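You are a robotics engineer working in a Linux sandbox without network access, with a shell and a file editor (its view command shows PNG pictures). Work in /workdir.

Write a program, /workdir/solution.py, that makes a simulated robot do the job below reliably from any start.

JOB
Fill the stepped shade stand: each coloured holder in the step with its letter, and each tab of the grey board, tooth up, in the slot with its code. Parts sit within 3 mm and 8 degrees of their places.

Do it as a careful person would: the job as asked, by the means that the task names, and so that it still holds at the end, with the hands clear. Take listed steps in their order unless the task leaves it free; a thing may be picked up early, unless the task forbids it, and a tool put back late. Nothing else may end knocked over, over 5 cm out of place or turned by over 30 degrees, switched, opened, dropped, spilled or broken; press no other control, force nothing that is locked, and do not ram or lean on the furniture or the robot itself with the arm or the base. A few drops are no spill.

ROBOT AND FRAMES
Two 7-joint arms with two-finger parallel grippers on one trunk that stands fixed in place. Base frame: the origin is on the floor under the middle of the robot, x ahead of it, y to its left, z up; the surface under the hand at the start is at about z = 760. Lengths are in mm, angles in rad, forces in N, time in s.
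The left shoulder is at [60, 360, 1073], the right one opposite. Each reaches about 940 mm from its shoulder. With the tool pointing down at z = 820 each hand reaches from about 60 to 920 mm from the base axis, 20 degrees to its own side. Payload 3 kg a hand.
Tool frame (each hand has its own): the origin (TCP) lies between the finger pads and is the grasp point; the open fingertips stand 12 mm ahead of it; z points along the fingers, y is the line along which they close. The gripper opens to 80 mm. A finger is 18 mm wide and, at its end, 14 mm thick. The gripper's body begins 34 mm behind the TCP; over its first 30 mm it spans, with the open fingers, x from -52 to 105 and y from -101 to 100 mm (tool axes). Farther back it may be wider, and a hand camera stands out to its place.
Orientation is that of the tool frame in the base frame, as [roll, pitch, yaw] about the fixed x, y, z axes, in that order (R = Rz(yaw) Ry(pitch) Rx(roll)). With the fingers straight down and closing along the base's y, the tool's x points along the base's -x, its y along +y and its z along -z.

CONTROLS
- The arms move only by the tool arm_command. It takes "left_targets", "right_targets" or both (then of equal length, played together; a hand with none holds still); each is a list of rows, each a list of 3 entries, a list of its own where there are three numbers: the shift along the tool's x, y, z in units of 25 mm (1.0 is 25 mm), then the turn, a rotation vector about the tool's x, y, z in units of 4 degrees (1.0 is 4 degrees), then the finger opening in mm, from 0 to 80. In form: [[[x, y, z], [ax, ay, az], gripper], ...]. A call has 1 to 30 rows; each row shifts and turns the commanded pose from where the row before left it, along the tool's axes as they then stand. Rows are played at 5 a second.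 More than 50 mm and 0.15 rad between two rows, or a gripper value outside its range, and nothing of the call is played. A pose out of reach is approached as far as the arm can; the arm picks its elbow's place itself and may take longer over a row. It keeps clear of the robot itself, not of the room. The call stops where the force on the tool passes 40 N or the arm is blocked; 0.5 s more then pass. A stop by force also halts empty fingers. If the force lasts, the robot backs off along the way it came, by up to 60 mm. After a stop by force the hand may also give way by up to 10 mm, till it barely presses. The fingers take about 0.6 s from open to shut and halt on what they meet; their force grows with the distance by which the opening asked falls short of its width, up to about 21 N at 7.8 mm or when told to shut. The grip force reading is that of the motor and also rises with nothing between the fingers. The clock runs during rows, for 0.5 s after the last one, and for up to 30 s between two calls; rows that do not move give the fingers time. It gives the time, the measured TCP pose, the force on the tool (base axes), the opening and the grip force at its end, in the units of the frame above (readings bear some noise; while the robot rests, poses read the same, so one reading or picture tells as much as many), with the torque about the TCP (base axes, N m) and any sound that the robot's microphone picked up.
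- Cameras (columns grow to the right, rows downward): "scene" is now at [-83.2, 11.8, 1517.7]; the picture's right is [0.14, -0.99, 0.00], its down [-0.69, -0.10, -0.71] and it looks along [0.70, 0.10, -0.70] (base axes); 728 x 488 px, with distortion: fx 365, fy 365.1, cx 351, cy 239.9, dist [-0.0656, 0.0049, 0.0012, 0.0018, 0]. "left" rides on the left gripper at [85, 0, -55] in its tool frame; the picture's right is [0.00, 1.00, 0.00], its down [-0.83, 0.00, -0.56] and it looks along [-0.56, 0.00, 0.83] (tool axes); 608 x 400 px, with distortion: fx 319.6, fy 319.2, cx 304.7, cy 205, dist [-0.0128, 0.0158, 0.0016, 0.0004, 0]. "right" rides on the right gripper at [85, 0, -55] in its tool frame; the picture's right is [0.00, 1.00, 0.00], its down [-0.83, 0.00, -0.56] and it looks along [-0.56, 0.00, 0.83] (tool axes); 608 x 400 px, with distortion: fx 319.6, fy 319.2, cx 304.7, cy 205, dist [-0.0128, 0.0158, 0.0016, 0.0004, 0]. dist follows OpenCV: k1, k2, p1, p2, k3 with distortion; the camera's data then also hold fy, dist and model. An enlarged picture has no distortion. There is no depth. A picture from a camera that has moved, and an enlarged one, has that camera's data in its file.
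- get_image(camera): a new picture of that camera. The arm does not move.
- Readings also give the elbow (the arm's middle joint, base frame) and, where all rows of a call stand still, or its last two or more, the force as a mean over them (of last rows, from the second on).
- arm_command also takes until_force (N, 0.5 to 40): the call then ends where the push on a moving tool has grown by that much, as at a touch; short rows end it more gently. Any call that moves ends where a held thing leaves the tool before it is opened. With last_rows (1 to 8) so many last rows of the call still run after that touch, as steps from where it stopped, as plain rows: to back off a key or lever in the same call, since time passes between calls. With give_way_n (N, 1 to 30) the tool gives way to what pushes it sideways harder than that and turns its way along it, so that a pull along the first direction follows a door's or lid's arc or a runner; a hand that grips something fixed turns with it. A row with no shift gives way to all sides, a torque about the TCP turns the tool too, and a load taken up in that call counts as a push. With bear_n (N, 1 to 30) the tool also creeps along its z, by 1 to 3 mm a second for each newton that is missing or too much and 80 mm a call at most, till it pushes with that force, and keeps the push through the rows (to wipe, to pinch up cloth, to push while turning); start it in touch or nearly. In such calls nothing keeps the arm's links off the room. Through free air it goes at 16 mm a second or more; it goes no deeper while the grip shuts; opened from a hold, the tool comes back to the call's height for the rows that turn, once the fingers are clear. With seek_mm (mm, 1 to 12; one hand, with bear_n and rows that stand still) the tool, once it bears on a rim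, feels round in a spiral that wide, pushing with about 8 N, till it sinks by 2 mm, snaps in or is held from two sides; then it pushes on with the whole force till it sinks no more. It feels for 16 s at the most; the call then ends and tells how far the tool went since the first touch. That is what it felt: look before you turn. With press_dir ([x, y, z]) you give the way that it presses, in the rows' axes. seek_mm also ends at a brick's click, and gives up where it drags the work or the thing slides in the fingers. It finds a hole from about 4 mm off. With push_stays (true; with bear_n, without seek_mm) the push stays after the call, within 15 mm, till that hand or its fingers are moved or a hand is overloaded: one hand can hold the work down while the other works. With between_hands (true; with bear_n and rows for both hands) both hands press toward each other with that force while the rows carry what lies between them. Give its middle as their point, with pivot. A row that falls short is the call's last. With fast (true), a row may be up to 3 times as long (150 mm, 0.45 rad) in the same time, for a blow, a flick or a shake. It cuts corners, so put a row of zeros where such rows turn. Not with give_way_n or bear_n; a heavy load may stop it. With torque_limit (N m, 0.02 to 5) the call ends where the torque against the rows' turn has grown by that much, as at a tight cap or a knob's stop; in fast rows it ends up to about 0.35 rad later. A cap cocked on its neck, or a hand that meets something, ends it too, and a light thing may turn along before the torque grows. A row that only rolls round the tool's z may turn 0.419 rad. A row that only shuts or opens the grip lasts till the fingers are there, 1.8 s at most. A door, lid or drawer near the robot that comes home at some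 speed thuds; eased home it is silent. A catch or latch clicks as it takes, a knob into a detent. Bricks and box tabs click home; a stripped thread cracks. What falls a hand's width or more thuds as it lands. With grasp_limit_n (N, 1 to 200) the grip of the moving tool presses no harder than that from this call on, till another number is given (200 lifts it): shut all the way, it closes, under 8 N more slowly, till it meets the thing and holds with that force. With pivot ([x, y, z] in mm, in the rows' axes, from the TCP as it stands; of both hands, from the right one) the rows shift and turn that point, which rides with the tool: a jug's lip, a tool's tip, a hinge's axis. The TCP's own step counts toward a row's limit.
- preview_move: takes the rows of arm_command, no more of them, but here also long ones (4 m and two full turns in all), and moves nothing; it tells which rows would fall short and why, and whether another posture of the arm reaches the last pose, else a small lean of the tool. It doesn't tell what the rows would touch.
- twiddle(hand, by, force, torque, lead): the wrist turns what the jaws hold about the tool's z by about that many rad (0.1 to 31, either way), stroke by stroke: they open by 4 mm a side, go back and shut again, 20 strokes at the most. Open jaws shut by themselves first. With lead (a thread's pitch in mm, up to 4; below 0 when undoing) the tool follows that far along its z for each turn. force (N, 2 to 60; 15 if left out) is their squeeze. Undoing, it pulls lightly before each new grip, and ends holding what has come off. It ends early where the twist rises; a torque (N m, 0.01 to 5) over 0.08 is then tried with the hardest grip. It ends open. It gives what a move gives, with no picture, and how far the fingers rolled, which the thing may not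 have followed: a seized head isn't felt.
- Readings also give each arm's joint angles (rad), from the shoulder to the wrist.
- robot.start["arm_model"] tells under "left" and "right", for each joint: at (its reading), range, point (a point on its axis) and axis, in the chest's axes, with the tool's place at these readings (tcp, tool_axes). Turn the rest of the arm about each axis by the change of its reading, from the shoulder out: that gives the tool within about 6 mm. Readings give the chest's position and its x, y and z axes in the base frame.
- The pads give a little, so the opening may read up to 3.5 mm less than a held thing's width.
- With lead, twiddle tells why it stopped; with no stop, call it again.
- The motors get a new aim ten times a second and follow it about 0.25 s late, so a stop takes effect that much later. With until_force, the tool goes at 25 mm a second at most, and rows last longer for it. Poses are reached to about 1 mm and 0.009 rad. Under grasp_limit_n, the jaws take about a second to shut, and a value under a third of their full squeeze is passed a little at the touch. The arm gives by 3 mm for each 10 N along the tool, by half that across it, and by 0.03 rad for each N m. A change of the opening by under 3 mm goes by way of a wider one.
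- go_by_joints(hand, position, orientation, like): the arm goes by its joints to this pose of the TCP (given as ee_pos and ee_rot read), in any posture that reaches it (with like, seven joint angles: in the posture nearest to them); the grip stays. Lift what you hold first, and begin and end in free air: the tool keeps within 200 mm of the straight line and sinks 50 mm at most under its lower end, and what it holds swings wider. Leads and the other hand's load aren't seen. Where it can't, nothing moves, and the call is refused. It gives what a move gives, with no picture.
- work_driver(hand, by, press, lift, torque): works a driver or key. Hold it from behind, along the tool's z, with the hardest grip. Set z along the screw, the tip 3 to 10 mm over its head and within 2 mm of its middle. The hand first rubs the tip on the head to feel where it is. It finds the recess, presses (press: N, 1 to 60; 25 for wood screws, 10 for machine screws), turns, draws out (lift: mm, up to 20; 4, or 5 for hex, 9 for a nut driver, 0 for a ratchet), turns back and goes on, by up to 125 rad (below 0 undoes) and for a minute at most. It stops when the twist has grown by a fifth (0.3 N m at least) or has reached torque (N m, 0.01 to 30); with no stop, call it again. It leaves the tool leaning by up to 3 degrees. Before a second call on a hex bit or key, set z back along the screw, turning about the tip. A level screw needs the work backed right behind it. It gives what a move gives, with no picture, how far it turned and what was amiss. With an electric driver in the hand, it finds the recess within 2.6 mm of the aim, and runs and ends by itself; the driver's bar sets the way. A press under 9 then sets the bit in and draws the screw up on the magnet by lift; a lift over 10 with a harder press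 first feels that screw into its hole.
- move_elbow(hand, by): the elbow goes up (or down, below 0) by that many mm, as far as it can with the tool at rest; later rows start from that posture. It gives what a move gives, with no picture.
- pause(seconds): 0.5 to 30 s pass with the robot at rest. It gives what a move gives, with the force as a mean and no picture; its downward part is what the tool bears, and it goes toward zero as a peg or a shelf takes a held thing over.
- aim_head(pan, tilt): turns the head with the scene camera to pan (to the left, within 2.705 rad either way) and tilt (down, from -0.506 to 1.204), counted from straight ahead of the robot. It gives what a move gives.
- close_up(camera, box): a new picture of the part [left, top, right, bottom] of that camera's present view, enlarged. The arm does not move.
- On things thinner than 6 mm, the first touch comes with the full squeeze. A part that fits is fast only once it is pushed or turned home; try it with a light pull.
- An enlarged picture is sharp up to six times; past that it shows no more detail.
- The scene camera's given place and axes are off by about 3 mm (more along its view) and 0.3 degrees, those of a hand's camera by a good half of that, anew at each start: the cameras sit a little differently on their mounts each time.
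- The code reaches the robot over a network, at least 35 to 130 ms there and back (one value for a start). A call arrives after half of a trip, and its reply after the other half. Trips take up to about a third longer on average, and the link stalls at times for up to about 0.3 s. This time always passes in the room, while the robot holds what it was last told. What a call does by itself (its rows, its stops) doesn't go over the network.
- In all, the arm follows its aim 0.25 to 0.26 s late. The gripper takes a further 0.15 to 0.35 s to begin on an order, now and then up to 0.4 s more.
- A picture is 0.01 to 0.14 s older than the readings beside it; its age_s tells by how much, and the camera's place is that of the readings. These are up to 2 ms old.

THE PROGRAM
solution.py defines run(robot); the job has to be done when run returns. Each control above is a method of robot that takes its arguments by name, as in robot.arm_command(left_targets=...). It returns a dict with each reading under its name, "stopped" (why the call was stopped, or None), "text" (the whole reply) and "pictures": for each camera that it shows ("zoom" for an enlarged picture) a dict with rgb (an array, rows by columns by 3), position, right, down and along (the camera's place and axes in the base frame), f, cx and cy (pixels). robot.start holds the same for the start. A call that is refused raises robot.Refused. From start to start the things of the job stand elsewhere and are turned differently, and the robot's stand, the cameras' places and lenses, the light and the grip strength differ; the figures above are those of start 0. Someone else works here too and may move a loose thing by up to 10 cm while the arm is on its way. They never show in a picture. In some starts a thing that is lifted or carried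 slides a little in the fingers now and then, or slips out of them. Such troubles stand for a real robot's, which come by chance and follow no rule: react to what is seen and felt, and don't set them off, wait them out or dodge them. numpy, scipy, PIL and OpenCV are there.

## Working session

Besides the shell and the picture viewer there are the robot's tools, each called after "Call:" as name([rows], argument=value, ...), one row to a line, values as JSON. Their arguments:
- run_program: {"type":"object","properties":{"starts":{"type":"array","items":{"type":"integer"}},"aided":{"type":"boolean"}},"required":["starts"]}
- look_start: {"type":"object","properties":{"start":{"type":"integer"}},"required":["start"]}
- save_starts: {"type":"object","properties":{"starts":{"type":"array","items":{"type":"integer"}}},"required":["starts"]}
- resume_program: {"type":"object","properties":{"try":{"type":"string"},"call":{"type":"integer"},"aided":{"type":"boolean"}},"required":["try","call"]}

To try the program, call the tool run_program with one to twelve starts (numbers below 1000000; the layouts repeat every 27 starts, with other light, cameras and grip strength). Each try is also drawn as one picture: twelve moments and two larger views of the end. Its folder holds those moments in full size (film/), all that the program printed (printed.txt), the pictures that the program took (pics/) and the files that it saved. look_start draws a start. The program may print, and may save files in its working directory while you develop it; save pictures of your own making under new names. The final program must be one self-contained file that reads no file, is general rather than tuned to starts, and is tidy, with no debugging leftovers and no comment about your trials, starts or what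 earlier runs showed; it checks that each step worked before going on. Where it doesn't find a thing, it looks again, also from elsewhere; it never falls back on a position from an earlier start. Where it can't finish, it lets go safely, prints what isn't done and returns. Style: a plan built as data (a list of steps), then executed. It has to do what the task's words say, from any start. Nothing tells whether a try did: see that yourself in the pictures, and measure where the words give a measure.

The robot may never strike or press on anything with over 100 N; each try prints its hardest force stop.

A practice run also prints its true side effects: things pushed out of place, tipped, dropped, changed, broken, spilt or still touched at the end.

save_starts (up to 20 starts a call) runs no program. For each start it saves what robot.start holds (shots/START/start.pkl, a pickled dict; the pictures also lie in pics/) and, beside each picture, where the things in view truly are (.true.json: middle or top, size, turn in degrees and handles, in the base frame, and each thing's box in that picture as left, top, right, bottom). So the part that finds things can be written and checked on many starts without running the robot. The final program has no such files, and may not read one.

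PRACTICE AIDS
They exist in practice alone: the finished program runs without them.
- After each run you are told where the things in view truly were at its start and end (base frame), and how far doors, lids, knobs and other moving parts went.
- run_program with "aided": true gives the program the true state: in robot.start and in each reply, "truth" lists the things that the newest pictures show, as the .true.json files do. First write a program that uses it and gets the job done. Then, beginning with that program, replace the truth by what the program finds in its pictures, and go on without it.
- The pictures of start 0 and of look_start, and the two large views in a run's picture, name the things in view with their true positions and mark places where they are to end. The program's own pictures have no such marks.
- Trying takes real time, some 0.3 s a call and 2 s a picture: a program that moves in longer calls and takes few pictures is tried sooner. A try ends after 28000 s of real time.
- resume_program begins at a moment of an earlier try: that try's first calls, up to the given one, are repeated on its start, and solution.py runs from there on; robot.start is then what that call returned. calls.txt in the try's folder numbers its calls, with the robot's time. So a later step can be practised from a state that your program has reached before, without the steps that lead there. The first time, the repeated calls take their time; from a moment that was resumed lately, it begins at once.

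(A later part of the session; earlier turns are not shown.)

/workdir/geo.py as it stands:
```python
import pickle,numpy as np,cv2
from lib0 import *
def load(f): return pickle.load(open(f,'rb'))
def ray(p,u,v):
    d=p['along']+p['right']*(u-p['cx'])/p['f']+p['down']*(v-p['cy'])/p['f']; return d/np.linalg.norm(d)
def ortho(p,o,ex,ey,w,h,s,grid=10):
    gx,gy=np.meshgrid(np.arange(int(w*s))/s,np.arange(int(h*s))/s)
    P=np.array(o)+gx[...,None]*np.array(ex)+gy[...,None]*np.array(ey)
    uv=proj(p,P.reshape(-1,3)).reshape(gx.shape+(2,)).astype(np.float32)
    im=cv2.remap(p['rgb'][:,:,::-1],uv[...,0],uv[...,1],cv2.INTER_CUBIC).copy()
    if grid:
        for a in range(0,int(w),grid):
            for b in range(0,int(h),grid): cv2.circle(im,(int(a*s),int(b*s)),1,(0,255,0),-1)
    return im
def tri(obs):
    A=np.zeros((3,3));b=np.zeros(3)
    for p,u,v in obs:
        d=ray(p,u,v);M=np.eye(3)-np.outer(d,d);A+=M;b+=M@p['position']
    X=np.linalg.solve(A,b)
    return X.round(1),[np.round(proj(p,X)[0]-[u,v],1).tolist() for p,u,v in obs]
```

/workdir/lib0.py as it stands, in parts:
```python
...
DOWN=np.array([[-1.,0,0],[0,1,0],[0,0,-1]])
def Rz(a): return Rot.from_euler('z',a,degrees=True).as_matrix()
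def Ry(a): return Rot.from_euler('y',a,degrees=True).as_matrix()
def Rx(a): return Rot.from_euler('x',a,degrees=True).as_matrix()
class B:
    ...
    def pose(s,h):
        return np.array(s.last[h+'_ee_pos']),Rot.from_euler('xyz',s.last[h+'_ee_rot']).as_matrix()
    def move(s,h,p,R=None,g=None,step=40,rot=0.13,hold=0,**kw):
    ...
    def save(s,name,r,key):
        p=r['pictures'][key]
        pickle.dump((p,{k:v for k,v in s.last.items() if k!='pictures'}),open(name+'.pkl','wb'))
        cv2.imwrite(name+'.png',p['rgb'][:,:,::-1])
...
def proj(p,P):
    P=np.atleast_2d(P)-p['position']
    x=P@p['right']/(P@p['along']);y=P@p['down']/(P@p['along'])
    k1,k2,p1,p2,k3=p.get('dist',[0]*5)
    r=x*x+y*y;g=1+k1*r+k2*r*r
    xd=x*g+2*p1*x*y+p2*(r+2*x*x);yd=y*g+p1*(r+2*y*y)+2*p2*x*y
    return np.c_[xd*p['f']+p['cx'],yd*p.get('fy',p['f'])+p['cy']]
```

```bash
cd /workdir; cat > ba.py <<'E'
from geo import *
from scipy.optimize import least_squares
def loop(pts): return [(np.array(pts[i],float),np.array(pts[(i+1)%len(pts)],float)) for i in range(len(pts))]
def rect(x0,x1,y0,y1,z): return loop([(x0,y0,z),(x1,y0,z),(x1,y1,z),(x0,y1,z)])
def samp(edges,counts):
    P=[];T=[];I=[]
    for k,((a,b),n) in enumerate(zip(edges,counts)):
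        t=(0.12+0.76*(np.arange(n)+.5)/n)[:,None]; P.append(a+t*(b-a)); T.append(np.tile((b-a)/np.linalg.norm(b-a),(n,1))); I+=[k]*n
    return np.vstack(P),np.vstack(T),np.array(I)
def hidden(P,c,boxes):
    D=c-P; D=D/np.linalg.norm(D,axis=1)[:,None]; out=np.zeros(len(P),bool)
    for lo,hi in boxes:
        a=(np.array(lo)+.25-P)/D;b=(np.array(hi)-.25-P)/D
        t0=np.minimum(a,b).max(1);t1=np.maximum(a,b).min(1); out|=(t1>np.maximum(t0,.5))
    return out
def corr(p,c):
    R=np.c_[p['right'],p['down'],p['along']]; R=Rot.from_matrix(R).as_matrix()
    R2=R@Rot.from_rotvec(np.radians(c[3:6])).as_matrix()
    return dict(p,position=p['position']+R@c[:3],right=R2[:,0],down=R2[:,1],along=R2[:,2],f=p['f']*(1+(c[6]/100 if len(c)>6 else 0)))
def search(p,P,T,rng):
    img=p.setdefault('_f',cv2.GaussianBlur(p['rgb'].astype(np.float32),(0,0),0.7))
    uv=proj(p,P);t=proj(p,P+T*.5)-uv;t/=np.linalg.norm(t,axis=1)[:,None];n=np.c_[-t[:,1],t[:,0]]
    s=np.arange(-rng-1,rng+1.01,.5)
    prof=0
    for o in(-2,-1,0,1,2):
        q=(uv[:,None]+s[None,:,None]*n[:,None]+o*t[:,None]).astype(np.float32)
        prof=prof+cv2.remap(img,q[...,0],q[...,1],cv2.INTER_LINEAR)/5
    g=np.linalg.norm(prof[:,2:]-prof[:,:-2],axis=2);ss=s[1:-1]
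    pk=(g[:,1:-1]>=g[:,2:])&(g[:,1:-1]>g[:,:-2])
    sc=np.where(pk,g[:,1:-1]*np.exp(-.5*(ss[1:-1]/(rng*.7))**2),0)
    k=sc.argmax(1)+1;i=np.arange(len(P))
    a,b,c=g[i,k-1],g[i,k],g[i,k+1]
    d=ss[k]+.25*(a-c)/np.minimum(a-2*b+c,-1e-6)
    H,W=img.shape[:2]
    ok=(sc.max(1)>5)&(uv[:,0]>8)&(uv[:,0]<W-8)&(uv[:,1]>8)&(uv[:,1]<H-8)
    return uv+n*d[:,None],n,ok
def bundle(pics,model,par,free,rngs=(8,5,3,2,2),cam0=None,fixcam=False,verbose=True):
    par=dict(par); c=np.zeros(7) if cam0 is None else cam0.copy()
    E,_=model(par);cnt=[max(2,int(np.linalg.norm(b-a)/3)) for a,b in E]
    for rng in rngs:
        E,Bx=model(par);P,T,I=samp(E,cnt);obs=[]
        for p in pics:
            q=corr(p,c);m,n,ok=search(q,P,T,rng);ok&=~hidden(P,q['position'],Bx);obs.append((m[ok],n[ok],ok))
        def res(x):
            pp=dict(par,**dict(zip(free,x[7:])));P,_,_=samp(model(pp)[0],cnt);cc=c if fixcam else x[:7]
            return np.concatenate([((proj(corr(p,cc),P[ok])-m)*n).sum(1) for p,(m,n,ok) in zip(pics,obs)]+[x[:7]*.01])
        r=least_squares(res,np.r_[c,[par[k] for k in free]],loss='cauchy',f_scale=rng/4)
        if not fixcam:c=r.x[:7]
        par.update(zip(free,r.x[7:]))
    if verbose:
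        print('cam',c.round(2),{k:round(float(par[k]),2) for k in free})
        i=0
        for p,(m,n,ok) in zip(pics,obs):
            e=r.fun[i:i+ok.sum()];i+=ok.sum()
            if len(e)>3: print('   ',ok.sum(),'med',np.median(abs(e)).round(2),'shift',np.linalg.lstsq(n[abs(e)<1.5],e[abs(e)<1.5],rcond=None)[0].round(2),end='')
        print()
    return par,c
def draw(p,c,E,Bx=(),k=2):
    q=corr(p,c);im=cv2.resize(p['rgb'][:,:,::-1],None,fx=k,fy=k,interpolation=cv2.INTER_CUBIC)
    P,T,I=samp(E,[max(2,int(np.linalg.norm(b-a)/1)) for a,b in E]);P=P[~hidden(P,q['position'],Bx)]
    for u,v in (proj(q,P)+.5)*k-.5: cv2.circle(im,(int(u*16),int(v*16)),12,(0,255,0),-1,cv2.LINE_AA,4)
    return im
def stand(g):
    E=[];Bx=[];o=np.array([g['x'],g['y'],g['z']])
    for i in range(3):
        x=(i-1)*g['pitch'];z=8+i*g['rise']
        r=rect(x-g['pitch']/2,x+g['pitch']/2,-g['hw'],g['hw'],z);E+=r if i==2 else [r[0],r[2],r[3]]
        for s in(-1,1): E+=rect(x+g['px0'],x+g['px1'],s*g['py0'],s*g['py1'],z)
        a,b,w,ch=g['r0'],g['r1'],g['rw'],g['ch']
        E+=loop([(x+a,-w,z+g['rh']),(x+b-ch,-w,z+g['rh']),(x+b,-w+ch,z+g['rh']),(x+b,w-ch,z+g['rh']),(x+b-ch,w,z+g['rh']),(x+a,w,z+g['rh'])])
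        Bx+=[(o+[x-g['pitch']/2,-g['hw'],0],o+[x+g['pitch']/2,g['hw'],z]),(o+[x+a,-w,0],o+[x+b-ch,w,z+g['rh']])]
    R=Rz(g['yaw'])@Ry(g['tp'])@Rx(g['tr'])
    return [(R@a+o,R@b+o) for a,b in E],Bx
G=dict(x=672,y=110,z=766,yaw=0,tp=0,tr=0,pitch=38,rise=12,hw=69,px0=-8,px1=8,py0=54,py1=67,r0=-13,r1=13,rw=50.5,ch=8,rh=6)
if __name__=='__main__':
  for run,names in (('005','a0 a1 a2 a3 a4 a5 a6 a7 a8 a9'),('007','c0 c1 c2 c3 c4 c5 d0 d1 d2 above')):
    pics=[load(f'runs/{run}_start0/{n}.pkl')[0] for n in names.split()]
    g,c=bundle(pics,stand,G,['x','y','z','yaw'],rngs=(10,8,6,4))
    g,c=bundle(pics,stand,g,list(G),rngs=(4,3,2,2),cam0=c)
    np.save(f'cam{run}.npy',c)
  cv2.imwrite('v/a.png',draw(pics[4],c,*stand(g)))
E
python3 ba.py
```

```text
cam [-0.74 -2.35 -4.12 -0.81 -0.1  -0.12  2.21] {'x': 671.89, 'y': 110.22, 'z': 767.11, 'yaw': -0.01}
    601 med 0.7 shift [ 0.42 -0.11]    599 med 0.49 shift [-0.03 -0.16]    601 med 0.82 shift [ 0.33 -0.11]    579 med 0.75 shift [-0.1   0.12]    585 med 1.05 shift [ 0.13 -0.21]    601 med 0.75 shift [-0.05 -0.08]    599 med 0.71 shift [0.38 0.25]    583 med 0.86 shift [-0.25  0.06]    582 med 0.85 shift [ 0.03 -0.12]    601 med 0.9 shift [-0.02 -0.17]
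cam [-0.89  1.17  2.21  0.02 -0.06 -0.23  0.37] {'x': 671.95, 'y': 110.54, 'z': 768.55, 'yaw': 0.07, 'tp': 0.24, 'tr': -0.15, 'pitch': 37.79, 'rise': 11.1, 'hw': 67.56, 'px0': -7.9, 'px1': 7.88, 'py0': 52.88, 'py1': 65.86, 'r0': -12.38, 'r1': 12.15, 'rw': 50.25, 'ch': 7.99, 'rh': 6.31}
    596 med 0.15 shift [-0.17  0.08]    580 med 0.29 shift [-0.31 -0.27]    590 med 0.21 shift [-0.01 -0.05]    543 med 0.11 shift [0.02 0.05]    581 med 0.16 shift [ 0.1  -0.37]    598 med 0.28 shift [-0.18 -0.29]    590 med 0.16 shift [0.19 0.08]    554 med 0.33 shift [-0.18  0.26]    570 med 0.3 shift [ 0.22 -0.34]    595 med 0.22 shift [ 0.07 -0.04]
cam [-1.26 -0.95 -1.81 -0.48 -0.01  0.38  1.52] {'x': 671.79, 'y': 110.28, 'z': 767.05, 'yaw': -0.54}
    599 med 0.5 shift [ 0.48 -0.26]    555 med 0.94 shift [ 0.11 -0.19]    601 med 1.04 shift [-0.25  0.08]    601 med 0.72 shift [0.15 0.05]    601 med 0.78 shift [ 0.04 -0.28]    584 med 0.78 shift [ 0.01 -0.16]    450 med 0.97 shift [0.03 0.06]    486 med 1.25 shift [-0.24  0.95]    267 med 1.46 shift [0.35 0.28]    324 med 1.64 shift [-0.05  0.17]
cam [-1.    0.98  1.43 -0.03 -0.09  0.17  0.38] {'x': 671.92, 'y': 110.69, 'z': 768.48, 'yaw': -0.3, 'tp': 0.26, 'tr': -0.03, 'pitch': 37.92, 'rise': 11.17, 'hw': 67.81, 'px0': -8.1, 'px1': 7.8, 'py0': 53.05, 'py1': 67.81, 'r0': -12.42, 'r1': 12.11, 'rw': 50.36, 'ch': 7.92, 'rh': 6.51}
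    592 med 0.27 shift [ 0.16 -0.07]    544 med 0.4 shift [ 0.41 -0.02]    601 med 0.21 shift [-0.23 -0.08]    597 med 0.19 shift [-0.01  0.09]    600 med 0.2 shift [-0.05 -0.46]    583 med 0.19 shift [ 0.05 -0.32]    446 med 0.38 shift [0.44 0.59]    493 med 0.49 shift [-0.44  0.43]    264 med 0.25 shift [-0.4  -0.04]    342 med 0.21 shift [-0.13 -0.32]
```

View /workdir/v/a.png

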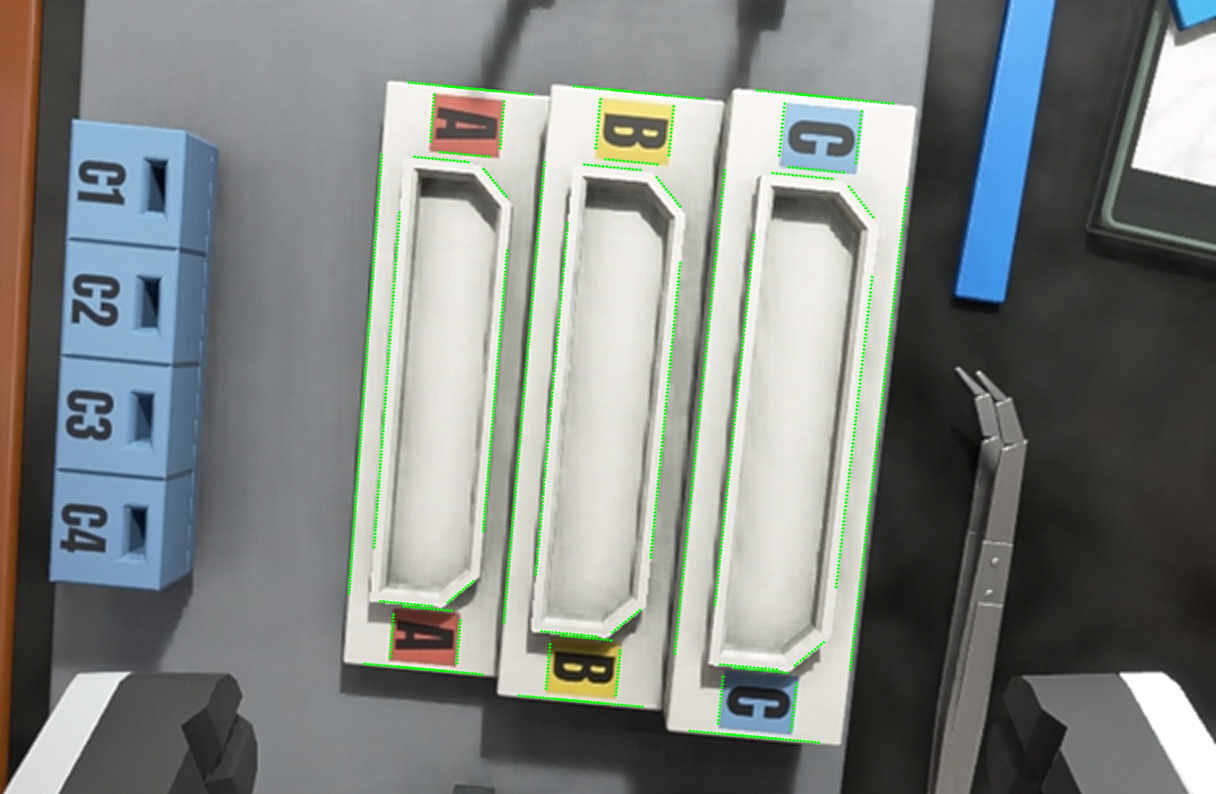

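```bash
cd /workdir; cat > g3.py <<'E'
from ba import *
c5=np.load('cam005.npy');c7=np.load('cam007.npy')
L=lambda r,n,c: corr(load(f'runs/{r}_start0/{n}.pkl')[0],c)
ims=[]
ims.append(ortho(L('005','h1',c5),[585,170,790],[0,-1,0],[-1,0,0],120,40,10,5))
ims.append(ortho(L('005','h2',c5),[553,170,800],[0,-1,0],[0,0,-1],120,40,10,5))
ims.append(ortho(L('007','held',c7),[536,170,784],[0,-1,0],[-1,0,0],120,40,10,5))
ims.append(ortho(L('007','c6',c7),[654,170,782],[0,-1,0],[-1,0,0],120,40,10,5))
a=ortho(L('005','t1',c5),[646.5,272,830],[0,-1,0],[0,0,-1],40,70,10,5)
b=ortho(L('005','t2',c5),[668,272,778],[0,-1,0],[-1,0,0],40,40,10,5)
b2=ortho(L('005','t0',c5),[668,272,778],[0,-1,0],[-1,0,0],40,40,10,5)
cv2.imwrite('v/a.png',np.hstack([np.vstack(ims),np.vstack([a,b,b2,np.zeros((100,400,3),np.uint8)])]))
E
python3 g3.py
```

```text
(no output)
```

View /workdir/v/a.png

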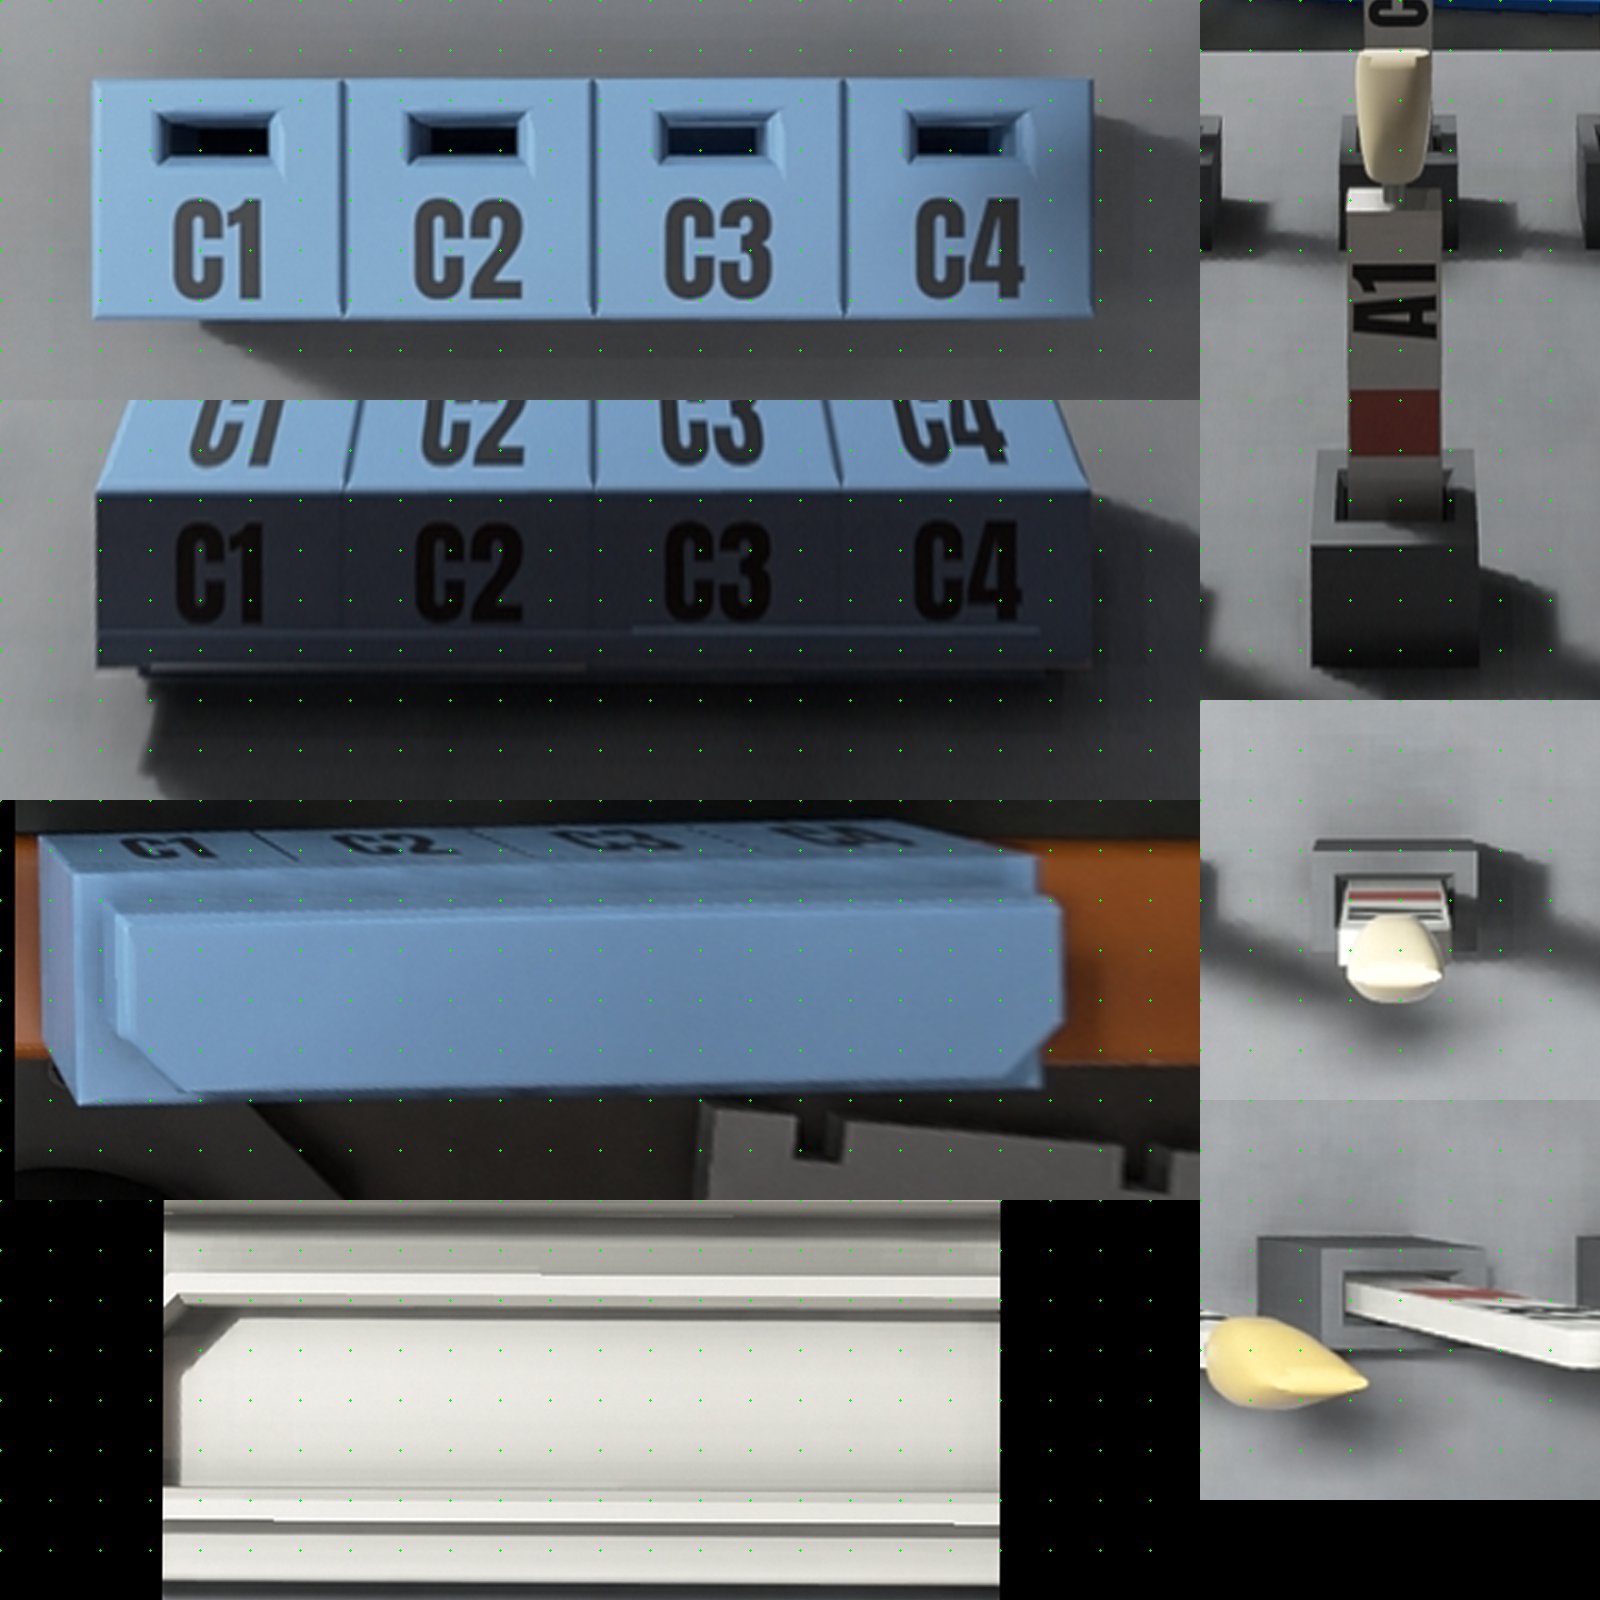

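```bash
cd /workdir; cat > g4.py <<'E'
from ba import *
c5=np.load('cam005.npy');c7=np.load('cam007.npy')
L=lambda r,n: load(f'runs/{r}_start0/{n}.pkl')[0]
def holder(g):
    o=np.array([g['x'],g['y'],g['z']]);E=rect(-g['hw'],g['hw'],-g['hl'],g['hl'],24)+rect(-g['hw'],g['hw'],-g['hl'],g['hl'],g['zb'])
    for y in(-37.5,-12.5,12.5,37.5): E+=rect(g['sx']-g['st'],g['sx']+g['st'],y-g['sw'],y+g['sw'],24-g['sd'])
    R=Rz(g['yaw'])
    return [(R@a+o,R@b+o) for a,b in E],[(o+[-12,-50,6],o+[12,50,22])]
g,c=bundle([L('005',n) for n in 'h0 h1 h2 h3 a4 a5 a8'.split()],holder,dict(x=565,y=110.5,z=766,yaw=0,hw=12,hl=50,zb=6,sx=6,st=1.9,sw=5.3,sd=1.2),'x y z yaw hw hl zb sx st sw sd'.split(),(4,3,2,2),c5,True)
a=draw(L('005','h0'),c,*holder(g))
def tabs(g):
    E=[];B=[]
    for x in(0,52):
      for y in(-34,0,34):
        o=np.array([g['x']+x,g['y']+y,g['z']]);e=rect(-g['ox'],g['ox'],-g['oy'],g['oy'],12)+rect(-g['ix'],g['ix'],-g['iy'],g['iy'],12)+rect(-g['t'],g['t'],-g['w'],g['w'],g['h'])
        for sx in(-1,1):
            for sy in(-1,1): e+=[(np.array([sx*g['t'],sy*g['w'],13]),np.array([sx*g['t'],sy*g['w'],g['h']]))]
            for z in('b0','b1'): e+=[(np.array([sx*g['t'],-g['w'],g[z]]),np.array([sx*g['t'],g['w'],g[z]]))]
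        E+=[(a+o,b+o) for a,b in e];B+=[(o+[-5,-8,0],o+[5,8,12]),(o+[-1.6,-4.9,0],o+[1.6,4.9,42]),(o+[-3.5,-4.5,45],o+[3.5,4.5,57])]
    return E,B
G=dict(x=648,y=252.5,z=766,ox=5,oy=8,ix=2.5,iy=5.7,t=1.5,w=4.75,h=42,b0=18,b1=24.5)
g,c=bundle([L('005',n) for n in 't0 t1 t2 t3'.split()],tabs,G,list(G),(4,3,2,2),c5,True)
b=draw(L('005','t1'),c,*tabs(g))
cv2.imwrite('v/a.png',np.vstack([a[:,300:1100],b[:,300:1100]]))
# clutter
s=load('shots/0/start.pkl')['pictures']
import cv2
sc=s['scene']['rgb'][:,:,::-1];cv2.imwrite('v/b.png',cv2.resize(np.vstack([load(f'shots/{k}/start.pkl')['pictures']['scene']['rgb'][:260,:,::-1] for k in (21,8)]),None,fx=2,fy=2,interpolation=cv2.INTER_CUBIC))
E
python3 g4.py
```

```text
cam [-0.89  1.17  2.21  0.02 -0.06 -0.23  0.37] {'x': 565.17, 'y': 110.57, 'z': 766.78, 'yaw': 0.08, 'hw': 11.98, 'hl': 49.9, 'zb': 7.25, 'sx': 6.3, 'st': 2.06, 'sw': 5.0, 'sd': 0.82}
    106 med 0.81 shift [-0.48 -0.14]    118 med 0.24 shift [-0.61 -0.08]    117 med 0.23 shift [-0.24 -0.01]    130 med 0.14 shift [-0.09 -0.05]    163 med 0.34 shift [ 0.09 -0.43]    154 med 0.47 shift [-0.05  0.  ]    156 med 0.62 shift [0.12 0.13]
cam [-0.89  1.17  2.21  0.02 -0.06 -0.23  0.37] {'x': 647.97, 'y': 252.63, 'z': 767.08, 'ox': 5.06, 'oy': 8.21, 'ix': 2.9, 'iy': 5.93, 't': 1.5, 'w': 4.8, 'h': 41.84, 'b0': 17.29, 'b1': 23.95}
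    281 med 0.82 shift [-0.4  -0.46]    330 med 0.42 shift [0.07 0.12]    279 med 0.38 shift [0.01 0.08]    300 med 0.73 shift [-0.45 -0.54]
```

View /workdir/v/b.png

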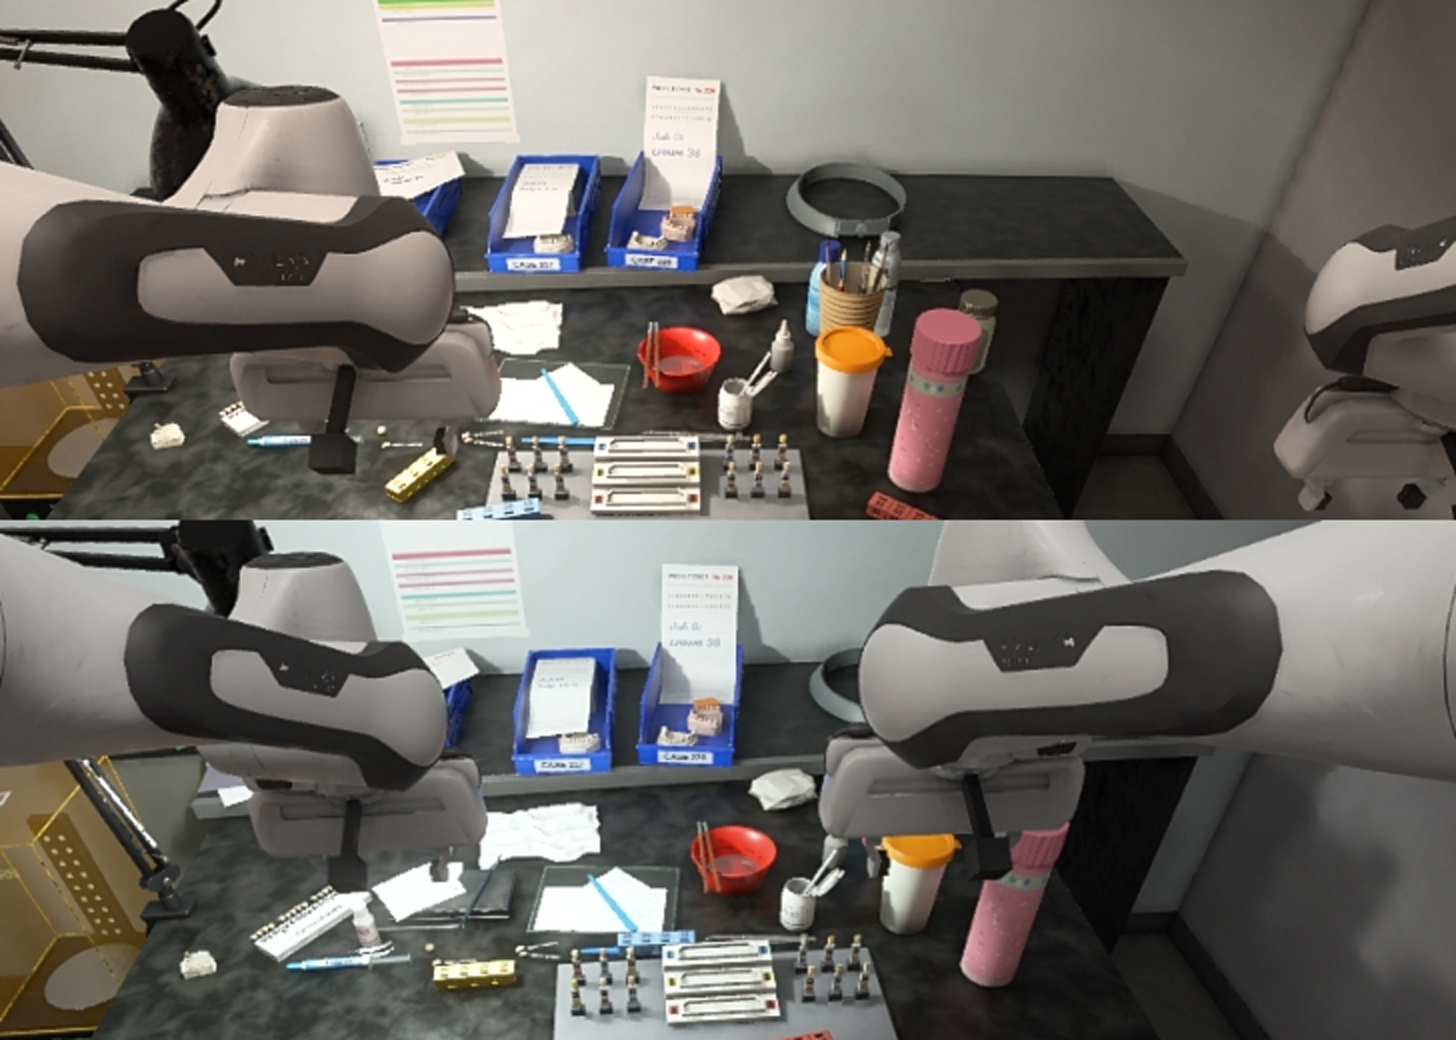

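```bash
cd /workdir; cat lib0.py > solution.py; cat >> solution.py <<'E'
def run(robot):
    b=B(robot)
    RL=Rz(-90)@DOWN
    b.move('right',[450,-350,1080])
    b.move('left',[600,200,900],RL)
    p0,R0=b.pose('left')
    cmd=np.zeros(3); log=[]
    rng=np.random.default_rng(0)
    def go(d,n=1,hold=0,**kw):
        nonlocal cmd
        r=robot.arm_command(left_targets=[[[x/25/n for x in d],[0,0,0],80]]*n+[[[0,0,0],[0,0,0],80]]*hold,**kw); cmd=cmd+d
        R=Rot.from_euler('xyz',r['left_ee_rot']).as_matrix()
        e=RL.T@(np.array(r['left_ee_pos'])-p0)-cmd
        print(np.round(d,1),n,hold,kw,'t',r['t'],'err',e.round(1),np.degrees(Rot.from_matrix(RL.T@R).as_rotvec()).round(2)); b.last=r
    for s in (0.5,1,2,4,8,16):
        for k in (1,1,1,-1,-1,-1): go(np.array([0,0,s*k]))
    for s in (4,15):
        for k in (1,1,-1,-1): go(np.array([0,0,s*k]),n=3,until_force=5)
    for k in (1,1,-1,-1): go(np.array([0,0,15*k]),n=3,hold=5)
    for s in (0.3,0.6,1):
        for k in (1,1,1,-1,-1,-1): go(np.array([s*k,0,0]))
    r=robot.preview_move(left_targets=[[[0,10,0],[0,0,0],80],[[0,2,0],[0,0,0],80]]); print(r)
    r=robot.preview_move(left_targets=[[[0,2,0],[0,0,0],80]]); print(r)
    r=robot.move_elbow(hand='left',by=-60); print(r['text'])
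    r=robot.move_elbow(hand='left',by=300); print(r['text'])
    r=robot.go_by_joints(hand='left',position=[600,200,920],orientation=[3.1416,0,-1.57],like=[0,0,0,2,0,1,1.5]); print(r['text'])
    r=robot.close_up(camera='left',box=[0,0,608,400]); print(r['text'], {k:v for k,v in r['pictures']['zoom'].items() if k!='rgb'})
    r=robot.close_up(camera='left',box=[-50,-50,100,300]); print(r['text'], r['pictures']['zoom']['rgb'].shape)
E
```

```text
(no output)
```

Call:
run_program(starts=[0])

```text
start 0: the program crashed; ended at 73 s after 75 calls; force stops 0; side effects: none; picture: runs/008_start0/film.png
truly, at the start (base frame, mm): sample tab middle [648.0, 252.0, 794.0], turned -90.0 degrees; sample tab middle [700.0, 286.0, 794.0], turned -90.0 degrees; sample tab middle [648.0, 2.0, 794.0], turned -90.0 degrees; sample tab middle [700.0, -32.0, 794.0], turned -90.0 degrees; tab holder middle [636.0, -125.0, 772.0], turned -14.0 degrees; sample tab middle [648.0, -66.0, 794.0], turned -90.0 degrees; sample tab middle [700.0, 218.0, 794.0], turned -90.0 degrees; sample tab middle [700.0, -66.0, 794.0], turned -90.0 degrees; sample tab middle [648.0, 286.0, 794.0], turned -90.0 degrees; tab holder middle [560.0, 320.0, 777.0], turned 135.0 degrees; sample tab middle [700.0, 2.0, 794.0], turned -90.0 degrees; sample tab middle [648.0, -32.0, 794.0], turned -90.0 degrees; sample tab middle [648.0, 218.0, 794.0], turned -90.0 degrees; sample tab middle [700.0, 252.0, 794.0], turned -90.0 degrees; tab holder middle [565.0, 110.0, 778.0], turned -90.0 degrees; pink flask lid middle [688.0, -243.0, 975.0], turned -90.0 degrees
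truly, at the end (base frame, mm): sample tab middle [648.0, 252.0, 794.0], turned -90.0 degrees; sample tab middle [700.0, 286.0, 794.0], turned -90.0 degrees; sample tab middle [648.0, 2.0, 794.0], turned -90.0 degrees; sample tab middle [700.0, -32.0, 794.0], turned -90.0 degrees; tab holder middle [636.0, -125.0, 772.0], turned -14.0 degrees; sample tab middle [648.0, -66.0, 794.0], turned -90.0 degrees; sample tab middle [700.0, 218.0, 794.0], turned -90.0 degrees; sample tab middle [700.0, -66.0, 794.0], turned -90.0 degrees; sample tab middle [648.0, 286.0, 794.0], turned -90.0 degrees; tab holder middle [560.0, 320.0, 777.0], turned 135.0 degrees; sample tab middle [700.0, 2.0, 794.0], turned -90.0 degrees; sample tab middle [648.0, -32.0, 794.0], turned -90.0 degrees; sample tab middle [648.0, 218.0, 794.0], turned -90.0 degrees; sample tab middle [700.0, 252.0, 794.0], turned -90.0 degrees; tab holder middle [565.0, 110.0, 778.0], turned -90.0 degrees; shade board middle [640.0, 110.0, 769.0], turned -90.0 degrees
01, 0.0], [-0.0001, 1.0, -0.0001], [0.0, 0.0001, 1.0]]
head pan, tilt: [0.145, 0.778]
t: 68.5
left_ee_pos: [600.2, 199.9, 900.4]
left_ee_rot: [-3.14, 0.0, 1.569]
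left_force: [-0.6, 0.6, -0.1]
left_moment: [0.01, 0.01, -0.02]
left_gripper_width: 79.7
left_grip_force: 0.1
left_joint angles: [-0.005, 0.3, 0.293, 2.168, -0.134, 0.691, -1.192]
left_elbow: [227.9, 337.0, 1351.1]
left hand out of reach, approached as far as the arm can: row 1
right_ee_pos: [450.1, -350.1, 1080.5]
right_ee_rot: [3.142, 0.0, -3.142]
right_force: [0.1, 0.3, 0.8]
right_moment: [0.02, 0.02, 0.01]
right_gripper_width: 80.0
right_grip_force: 0.0
right_joint angles: [0.197, -0.499, -0.159, 2.539, -0.086, 1.098, 0.098]
right_elbow: [-17.0, -387.6, 1387.7]
chest position: [-0.1, -0.1, 1072.9]
chest axes: [[1.0, 0.0, 0.0], [0.0, 1.0, 0.0001], [0.0, -0.0001, 1.0]]
head pan, tilt: [0.145, 0.778]
t: 73.3
left_ee_pos: [599.8, 200.3, 920.1]
left_ee_rot: [3.14, 0.002, -1.569]
left_force: [0.1, 0.2, -0.8]
left_moment: [-0.02, 0.0, 0.02]
left_gripper_width: 79.7
left_grip_force: 0.3
left_joint angles: [0.398, 0.251, -0.112, 2.164, 0.04, 0.73, 1.833]
left_elbow: [207.6, 307.2, 1358.6]
right_ee_pos: [450.1, -350.0, 1080.5]
right_ee_rot: [3.142, 0.0, -3.142]
right_force: [0.5, -0.8, -0.4]
right_moment: [0.0, 0.0, -0.01]
right_gripper_width: 80.0
right_grip_force: 0.1
right_joint angles: [0.197, -0.499, -0.159, 2.539, -0.084, 1.098, 0.096]
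right_elbow: [-17.0, -387.6, 1387.7]
chest position: [-0.1, 0.1, 1072.9]
chest axes: [[1.0, 0.0, 0.0], [0.0, 1.0, 0.0], [0.0, 0.0, 1.0]]
head pan, tilt: [0.145, 0.778]
0.99 times; it has an f, cx and cy of its own {'position': array([599.9, 115.6, 975.6]), 'right': array([-1.0e+00, -4.0e-04,  2.2e-03]), 'down': array([0.0009, 0.8263, 0.5633]), 'along': array([-0.002 ,  0.5633, -0.8263]), 'f': 315.7, 'cx': 304.9, 'cy': 203.9, 'age_s': 0.021}
Traceback (most recent call last):
  File "solution.py", line 72, in run
    r=robot.close_up(camera='left',box=[-50,-50,100,300]); print(r['text'], r['pictures']['zoom']['rgb'].shape)
Refused: -50 is not a number from 0 to 608
```

```bash
cd /workdir; d=runs/008_start0; cat $d/printed.txt | grep -vE "^right_|^chest|^head|_force|_moment|gripper_width" | cut -c1-420
```

```text
right t 2.6 to [ 450. -350. 1080.] err [-0.6  0.1  0.2] [ 0.17 -0.11  0.07] None F [-0.1, -0.1, 0.3] w 80.0 []
left t 5.7 to [600. 200. 900.] err [-0.2  0.8  1.4] [0.11 0.09 0.18] None F [-0.6, -0.3, 0.6] w 79.7 []
[0.  0.  0.5] 1 0 {} t 6.5 err [-0.2  0.3  0.7] [0.09 0.11 0.22]
[0.  0.  0.5] 1 0 {} t 7.2 err [-0.1  0.3  1.1] [0.09 0.11 0.1 ]
[0.  0.  0.5] 1 0 {} t 8.0 err [-1.2  0.4  0.7] [0.09 0.11 0.1 ]
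[ 0.   0.  -0.5] 1 0 {} t 8.7 err [-1.2  0.5  1.2] [0.09 0.11 0.1 ]
[ 0.   0.  -0.5] 1 0 {} t 9.5 err [-1.   0.4  0.7] [0.09 0.11 0.1 ]
[ 0.   0.  -0.5] 1 0 {} t 10.2 err [-1.   0.4  1.2] [0.09 0.11 0.1 ]
[0 0 1] 1 0 {} t 11.0 err [-1.1  0.5  1.4] [0.09 0.11 0.1 ]
[0 0 1] 1 0 {} t 11.7 err [-1.   0.5  1.2] [0.09 0.11 0.1 ]
[0 0 1] 1 0 {} t 12.5 err [-0.8  0.3  1.2] [0.09 0.11 0.1 ]
[ 0  0 -1] 1 0 {} t 13.2 err [-0.9  0.5  1.3] [0.09 0.11 0.1 ]
[ 0  0 -1] 1 0 {} t 14.0 err [-0.8  0.4  1.1] [0.09 0.11 0.1 ]
[ 0  0 -1] 1 0 {} t 14.7 err [-0.8  0.4  0.7] [0.09 0.11 0.1 ]
[0 0 2] 1 0 {} t 15.5 err [-1.   0.5  1.1] [0.09 0.11 0.1 ]
[0 0 2] 1 0 {} t 16.3 err [-0.8  0.5  1.2] [0.09 0.11 0.1 ]
[0 0 2] 1 0 {} t 17.1 err [-1.1 -0.6  1.2] [0.09 0.11 0.1 ]
[ 0  0 -2] 1 0 {} t 17.8 err [-1.2 -0.4  1.1] [0.09 0.11 0.1 ]
[ 0  0 -2] 1 0 {} t 18.6 err [-0.9 -0.6  2. ] [0.09 0.11 0.1 ]
[ 0  0 -2] 1 0 {} t 19.3 err [-0.8 -0.4  1.9] [0.09 0.11 0.1 ]
[0 0 4] 1 0 {} t 20.1 err [-1.1 -0.3  1.8] [0.09 0.11 0.1 ]
[0 0 4] 1 0 {} t 20.9 err [-1.  -0.4  2. ] [0.09 0.11 0.1 ]
[0 0 4] 1 0 {} t 21.6 err [-0.8 -0.   2.3] [0.09 0.11 0.1 ]
[ 0  0 -4] 1 0 {} t 22.4 err [-0.7 -0.3  1.8] [0.09 0.11 0.1 ]
[ 0  0 -4] 1 0 {} t 23.1 err [-0.9 -0.1  1.5] [0.09 0.11 0.1 ]
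[ 0  0 -4] 1 0 {} t 23.9 err [-0.6 -0.1  1.6] [0.09 0.11 0.1 ]
[0 0 8] 1 0 {} t 24.6 err [-0.7 -0.1  0.7] [0.09 0.11 0.1 ]
[0 0 8] 1 0 {} t 25.4 err [-0.7 -0.   1.3] [0.09 0.11 0.1 ]
[0 0 8] 1 0 {} t 26.1 err [-0.8 -0.2  1.5] [0.09 0.11 0.22]
[ 0  0 -8] 1 0 {} t 26.9 err [-0.7 -0.1  1.8] [0.09 0.11 0.1 ]
[ 0  0 -8] 1 0 {} t 27.6 err [-0.6  0.4  1.3] [0.09 0.11 0.1 ]
[ 0  0 -8] 1 0 {} t 28.4 err [-0.7  0.6  1.1] [0.09 0.11 0.22]
[ 0  0 16] 1 0 {} t 29.1 err [-0.9  0.8  0.2] [0.09 0.11 0.1 ]
[ 0  0 16] 1 0 {} t 29.9 err [-1.4 -0.7  1.1] [0.15 0.11 0.22]
[ 0  0 16] 1 0 {} t 30.6 err [-1.6 -1.   0.9] [0.09 0.11 0.1 ]
[  0   0 -16] 1 0 {} t 31.4 err [-0.7  0.1  2.2] [0.09 0.11 0.22]
[  0   0 -16] 1 0 {} t 32.3 err [-1.4 -0.1  1.9] [0.09 0.11 0.1 ]
[  0   0 -16] 1 0 {} t 33.1 err [-1.7 -0.6  1.7] [0.09 0.11 0.22]
[ 0  0 15] 3 5 {} t 44.4 err [-1.   0.5  1.3] [0.09 0.11 0.1 ]
[ 0  0 15] 3 5 {} t 46.6 err [-0.8 -0.3  2.1] [0.09 0.11 0.1 ]
[  0   0 -15] 3 5 {} t 48.7 err [-1.3 -0.4  1.6] [0.09 0.11 0.1 ]
[  0   0 -15] 3 5 {} t 50.9 err [-1.2  0.4  1.2] [0.09 0.11 0.1 ]
[0.3 0.  0. ] 1 0 {} t 51.6 err [-1.5  0.4  1.2] [0.09 0.11 0.1 ]
[0.3 0.  0. ] 1 0 {} t 52.4 err [-0.9  0.3  1.3] [0.09 0.11 0.1 ]
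[0.3 0.  0. ] 1 0 {} t 53.1 err [-0.4  0.1  1.2] [0.09 0.11 0.1 ]
[-0.3  0.   0. ] 1 0 {} t 53.9 err [-0.2  0.1  1.2] [0.09 0.11 0.1 ]
[-0.3  0.   0. ] 1 0 {} t 54.6 err [-0.8 -0.   1.2] [0.09 0.11 0.1 ]
[-0.3  0.   0. ] 1 0 {} t 55.4 err [-0.4  0.1  1.3] [0.09 0.11 0.1 ]
[0.6 0.  0. ] 1 0 {} t 56.1 err [-0.   0.1  1.3] [0.09 0.11 0.1 ]
[0.6 0.  0. ] 1 0 {} t 56.9 err [-0.6  0.1  1.2] [0.09 0.11 0.1 ]
[0.6 0.  0. ] 1 0 {} t 57.7 err [-0.2 -0.2  1.4] [0.09 0.11 0.1 ]
[-0.6  0.   0. ] 1 0 {} t 58.4 err [-0.8  0.   1.2] [0.09 0.11 0.1 ]
[-0.6  0.   0. ] 1 0 {} t 59.2 err [-1.1  0.1  2.3] [0.09 0.11 0.1 ]
[-0.6  0.   0. ] 1 0 {} t 59.9 err [-0.4  0.2  2.3] [0.09 0.11 0.1 ]
[1 0 0] 1 0 {} t 60.7 err [-1.4  0.2  1.2] [0.09 0.11 0.1 ]
[1 0 0] 1 0 {} t 61.4 err [-1.  -0.1  1.4] [0.09 0.11 0.1 ]
[1 0 0] 1 0 {} t 62.2 err [-0.9  0.9  1.1] [0.09 0.11 0.1 ]
[-1  0  0] 1 0 {} t 62.9 err [-0.1 -0.2  1.3] [0.09 0.11 0.1 ]
[-1  0  0] 1 0 {} t 63.7 err [-1.2 -0.3  1.2] [0.09 0.11 0.1 ]
[-1  0  0] 1 0 {} t 64.5 err [-0.4  0.5  1.2] [0.09 0.11 0.1 ]
{'stopped': None, 'text': 'left hand would fall short: row 2 (row 2: the arm is stretched; short by 48.0 mm and 0.0 rad; no clear posture reaches the last pose from here)', 'left hand would fall short': 'row 2 (row 2: the arm is stretched; short by 48.0 mm and 0.0 rad; no clear posture reaches the last pose from here)', 'pictures': {}}
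{'stopped': None, 'text': 'every row is in reach', 'every row is in reach': '', 'pictures': {}}
t: 66.5
left_ee_pos: [600.5, 200.4, 900.0]
left_ee_rot: [3.142, -0.002, 1.569]
left_joint angles: [-0.829, 0.691, 1.175, 2.112, -0.834, 0.92, -0.738]
left_elbow: [268.8, 476.2, 1297.1]
t: 68.5
left_ee_pos: [600.2, 199.9, 900.4]
left_ee_rot: [-3.14, 0.0, 1.569]
left_joint angles: [-0.005, 0.3, 0.293, 2.168, -0.134, 0.691, -1.192]
left_elbow: [227.9, 337.0, 1351.1]
left hand out of reach, approached as far as the arm can: row 1
t: 73.3
left_ee_pos: [599.8, 200.3, 920.1]
left_ee_rot: [3.14, 0.002, -1.569]
left_joint angles: [0.398, 0.251, -0.112, 2.164, 0.04, 0.73, 1.833]
left_elbow: [207.6, 307.2, 1358.6]
0.99 times; it has an f, cx and cy of its own {'position': array([599.9, 115.6, 975.6]), 'right': array([-1.0e+00, -4.0e-04,  2.2e-03]), 'down': array([0.0009, 0.8263, 0.5633]), 'along': array([-0.002 ,  0.5633, -0.8263]), 'f': 315.7, 'cx': 304.9, 'cy': 203.9, 'age_s': 0.021}
Traceback (most recent call last):
  File "solution.py", line 72, in run
    r=robot.close_up(camera='left',box=[-50,-50,100,300]); print(r['text'], r['pictures']['zoom']['rgb'].shape)
Refused: -50 is not a number from 0 to 608
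```

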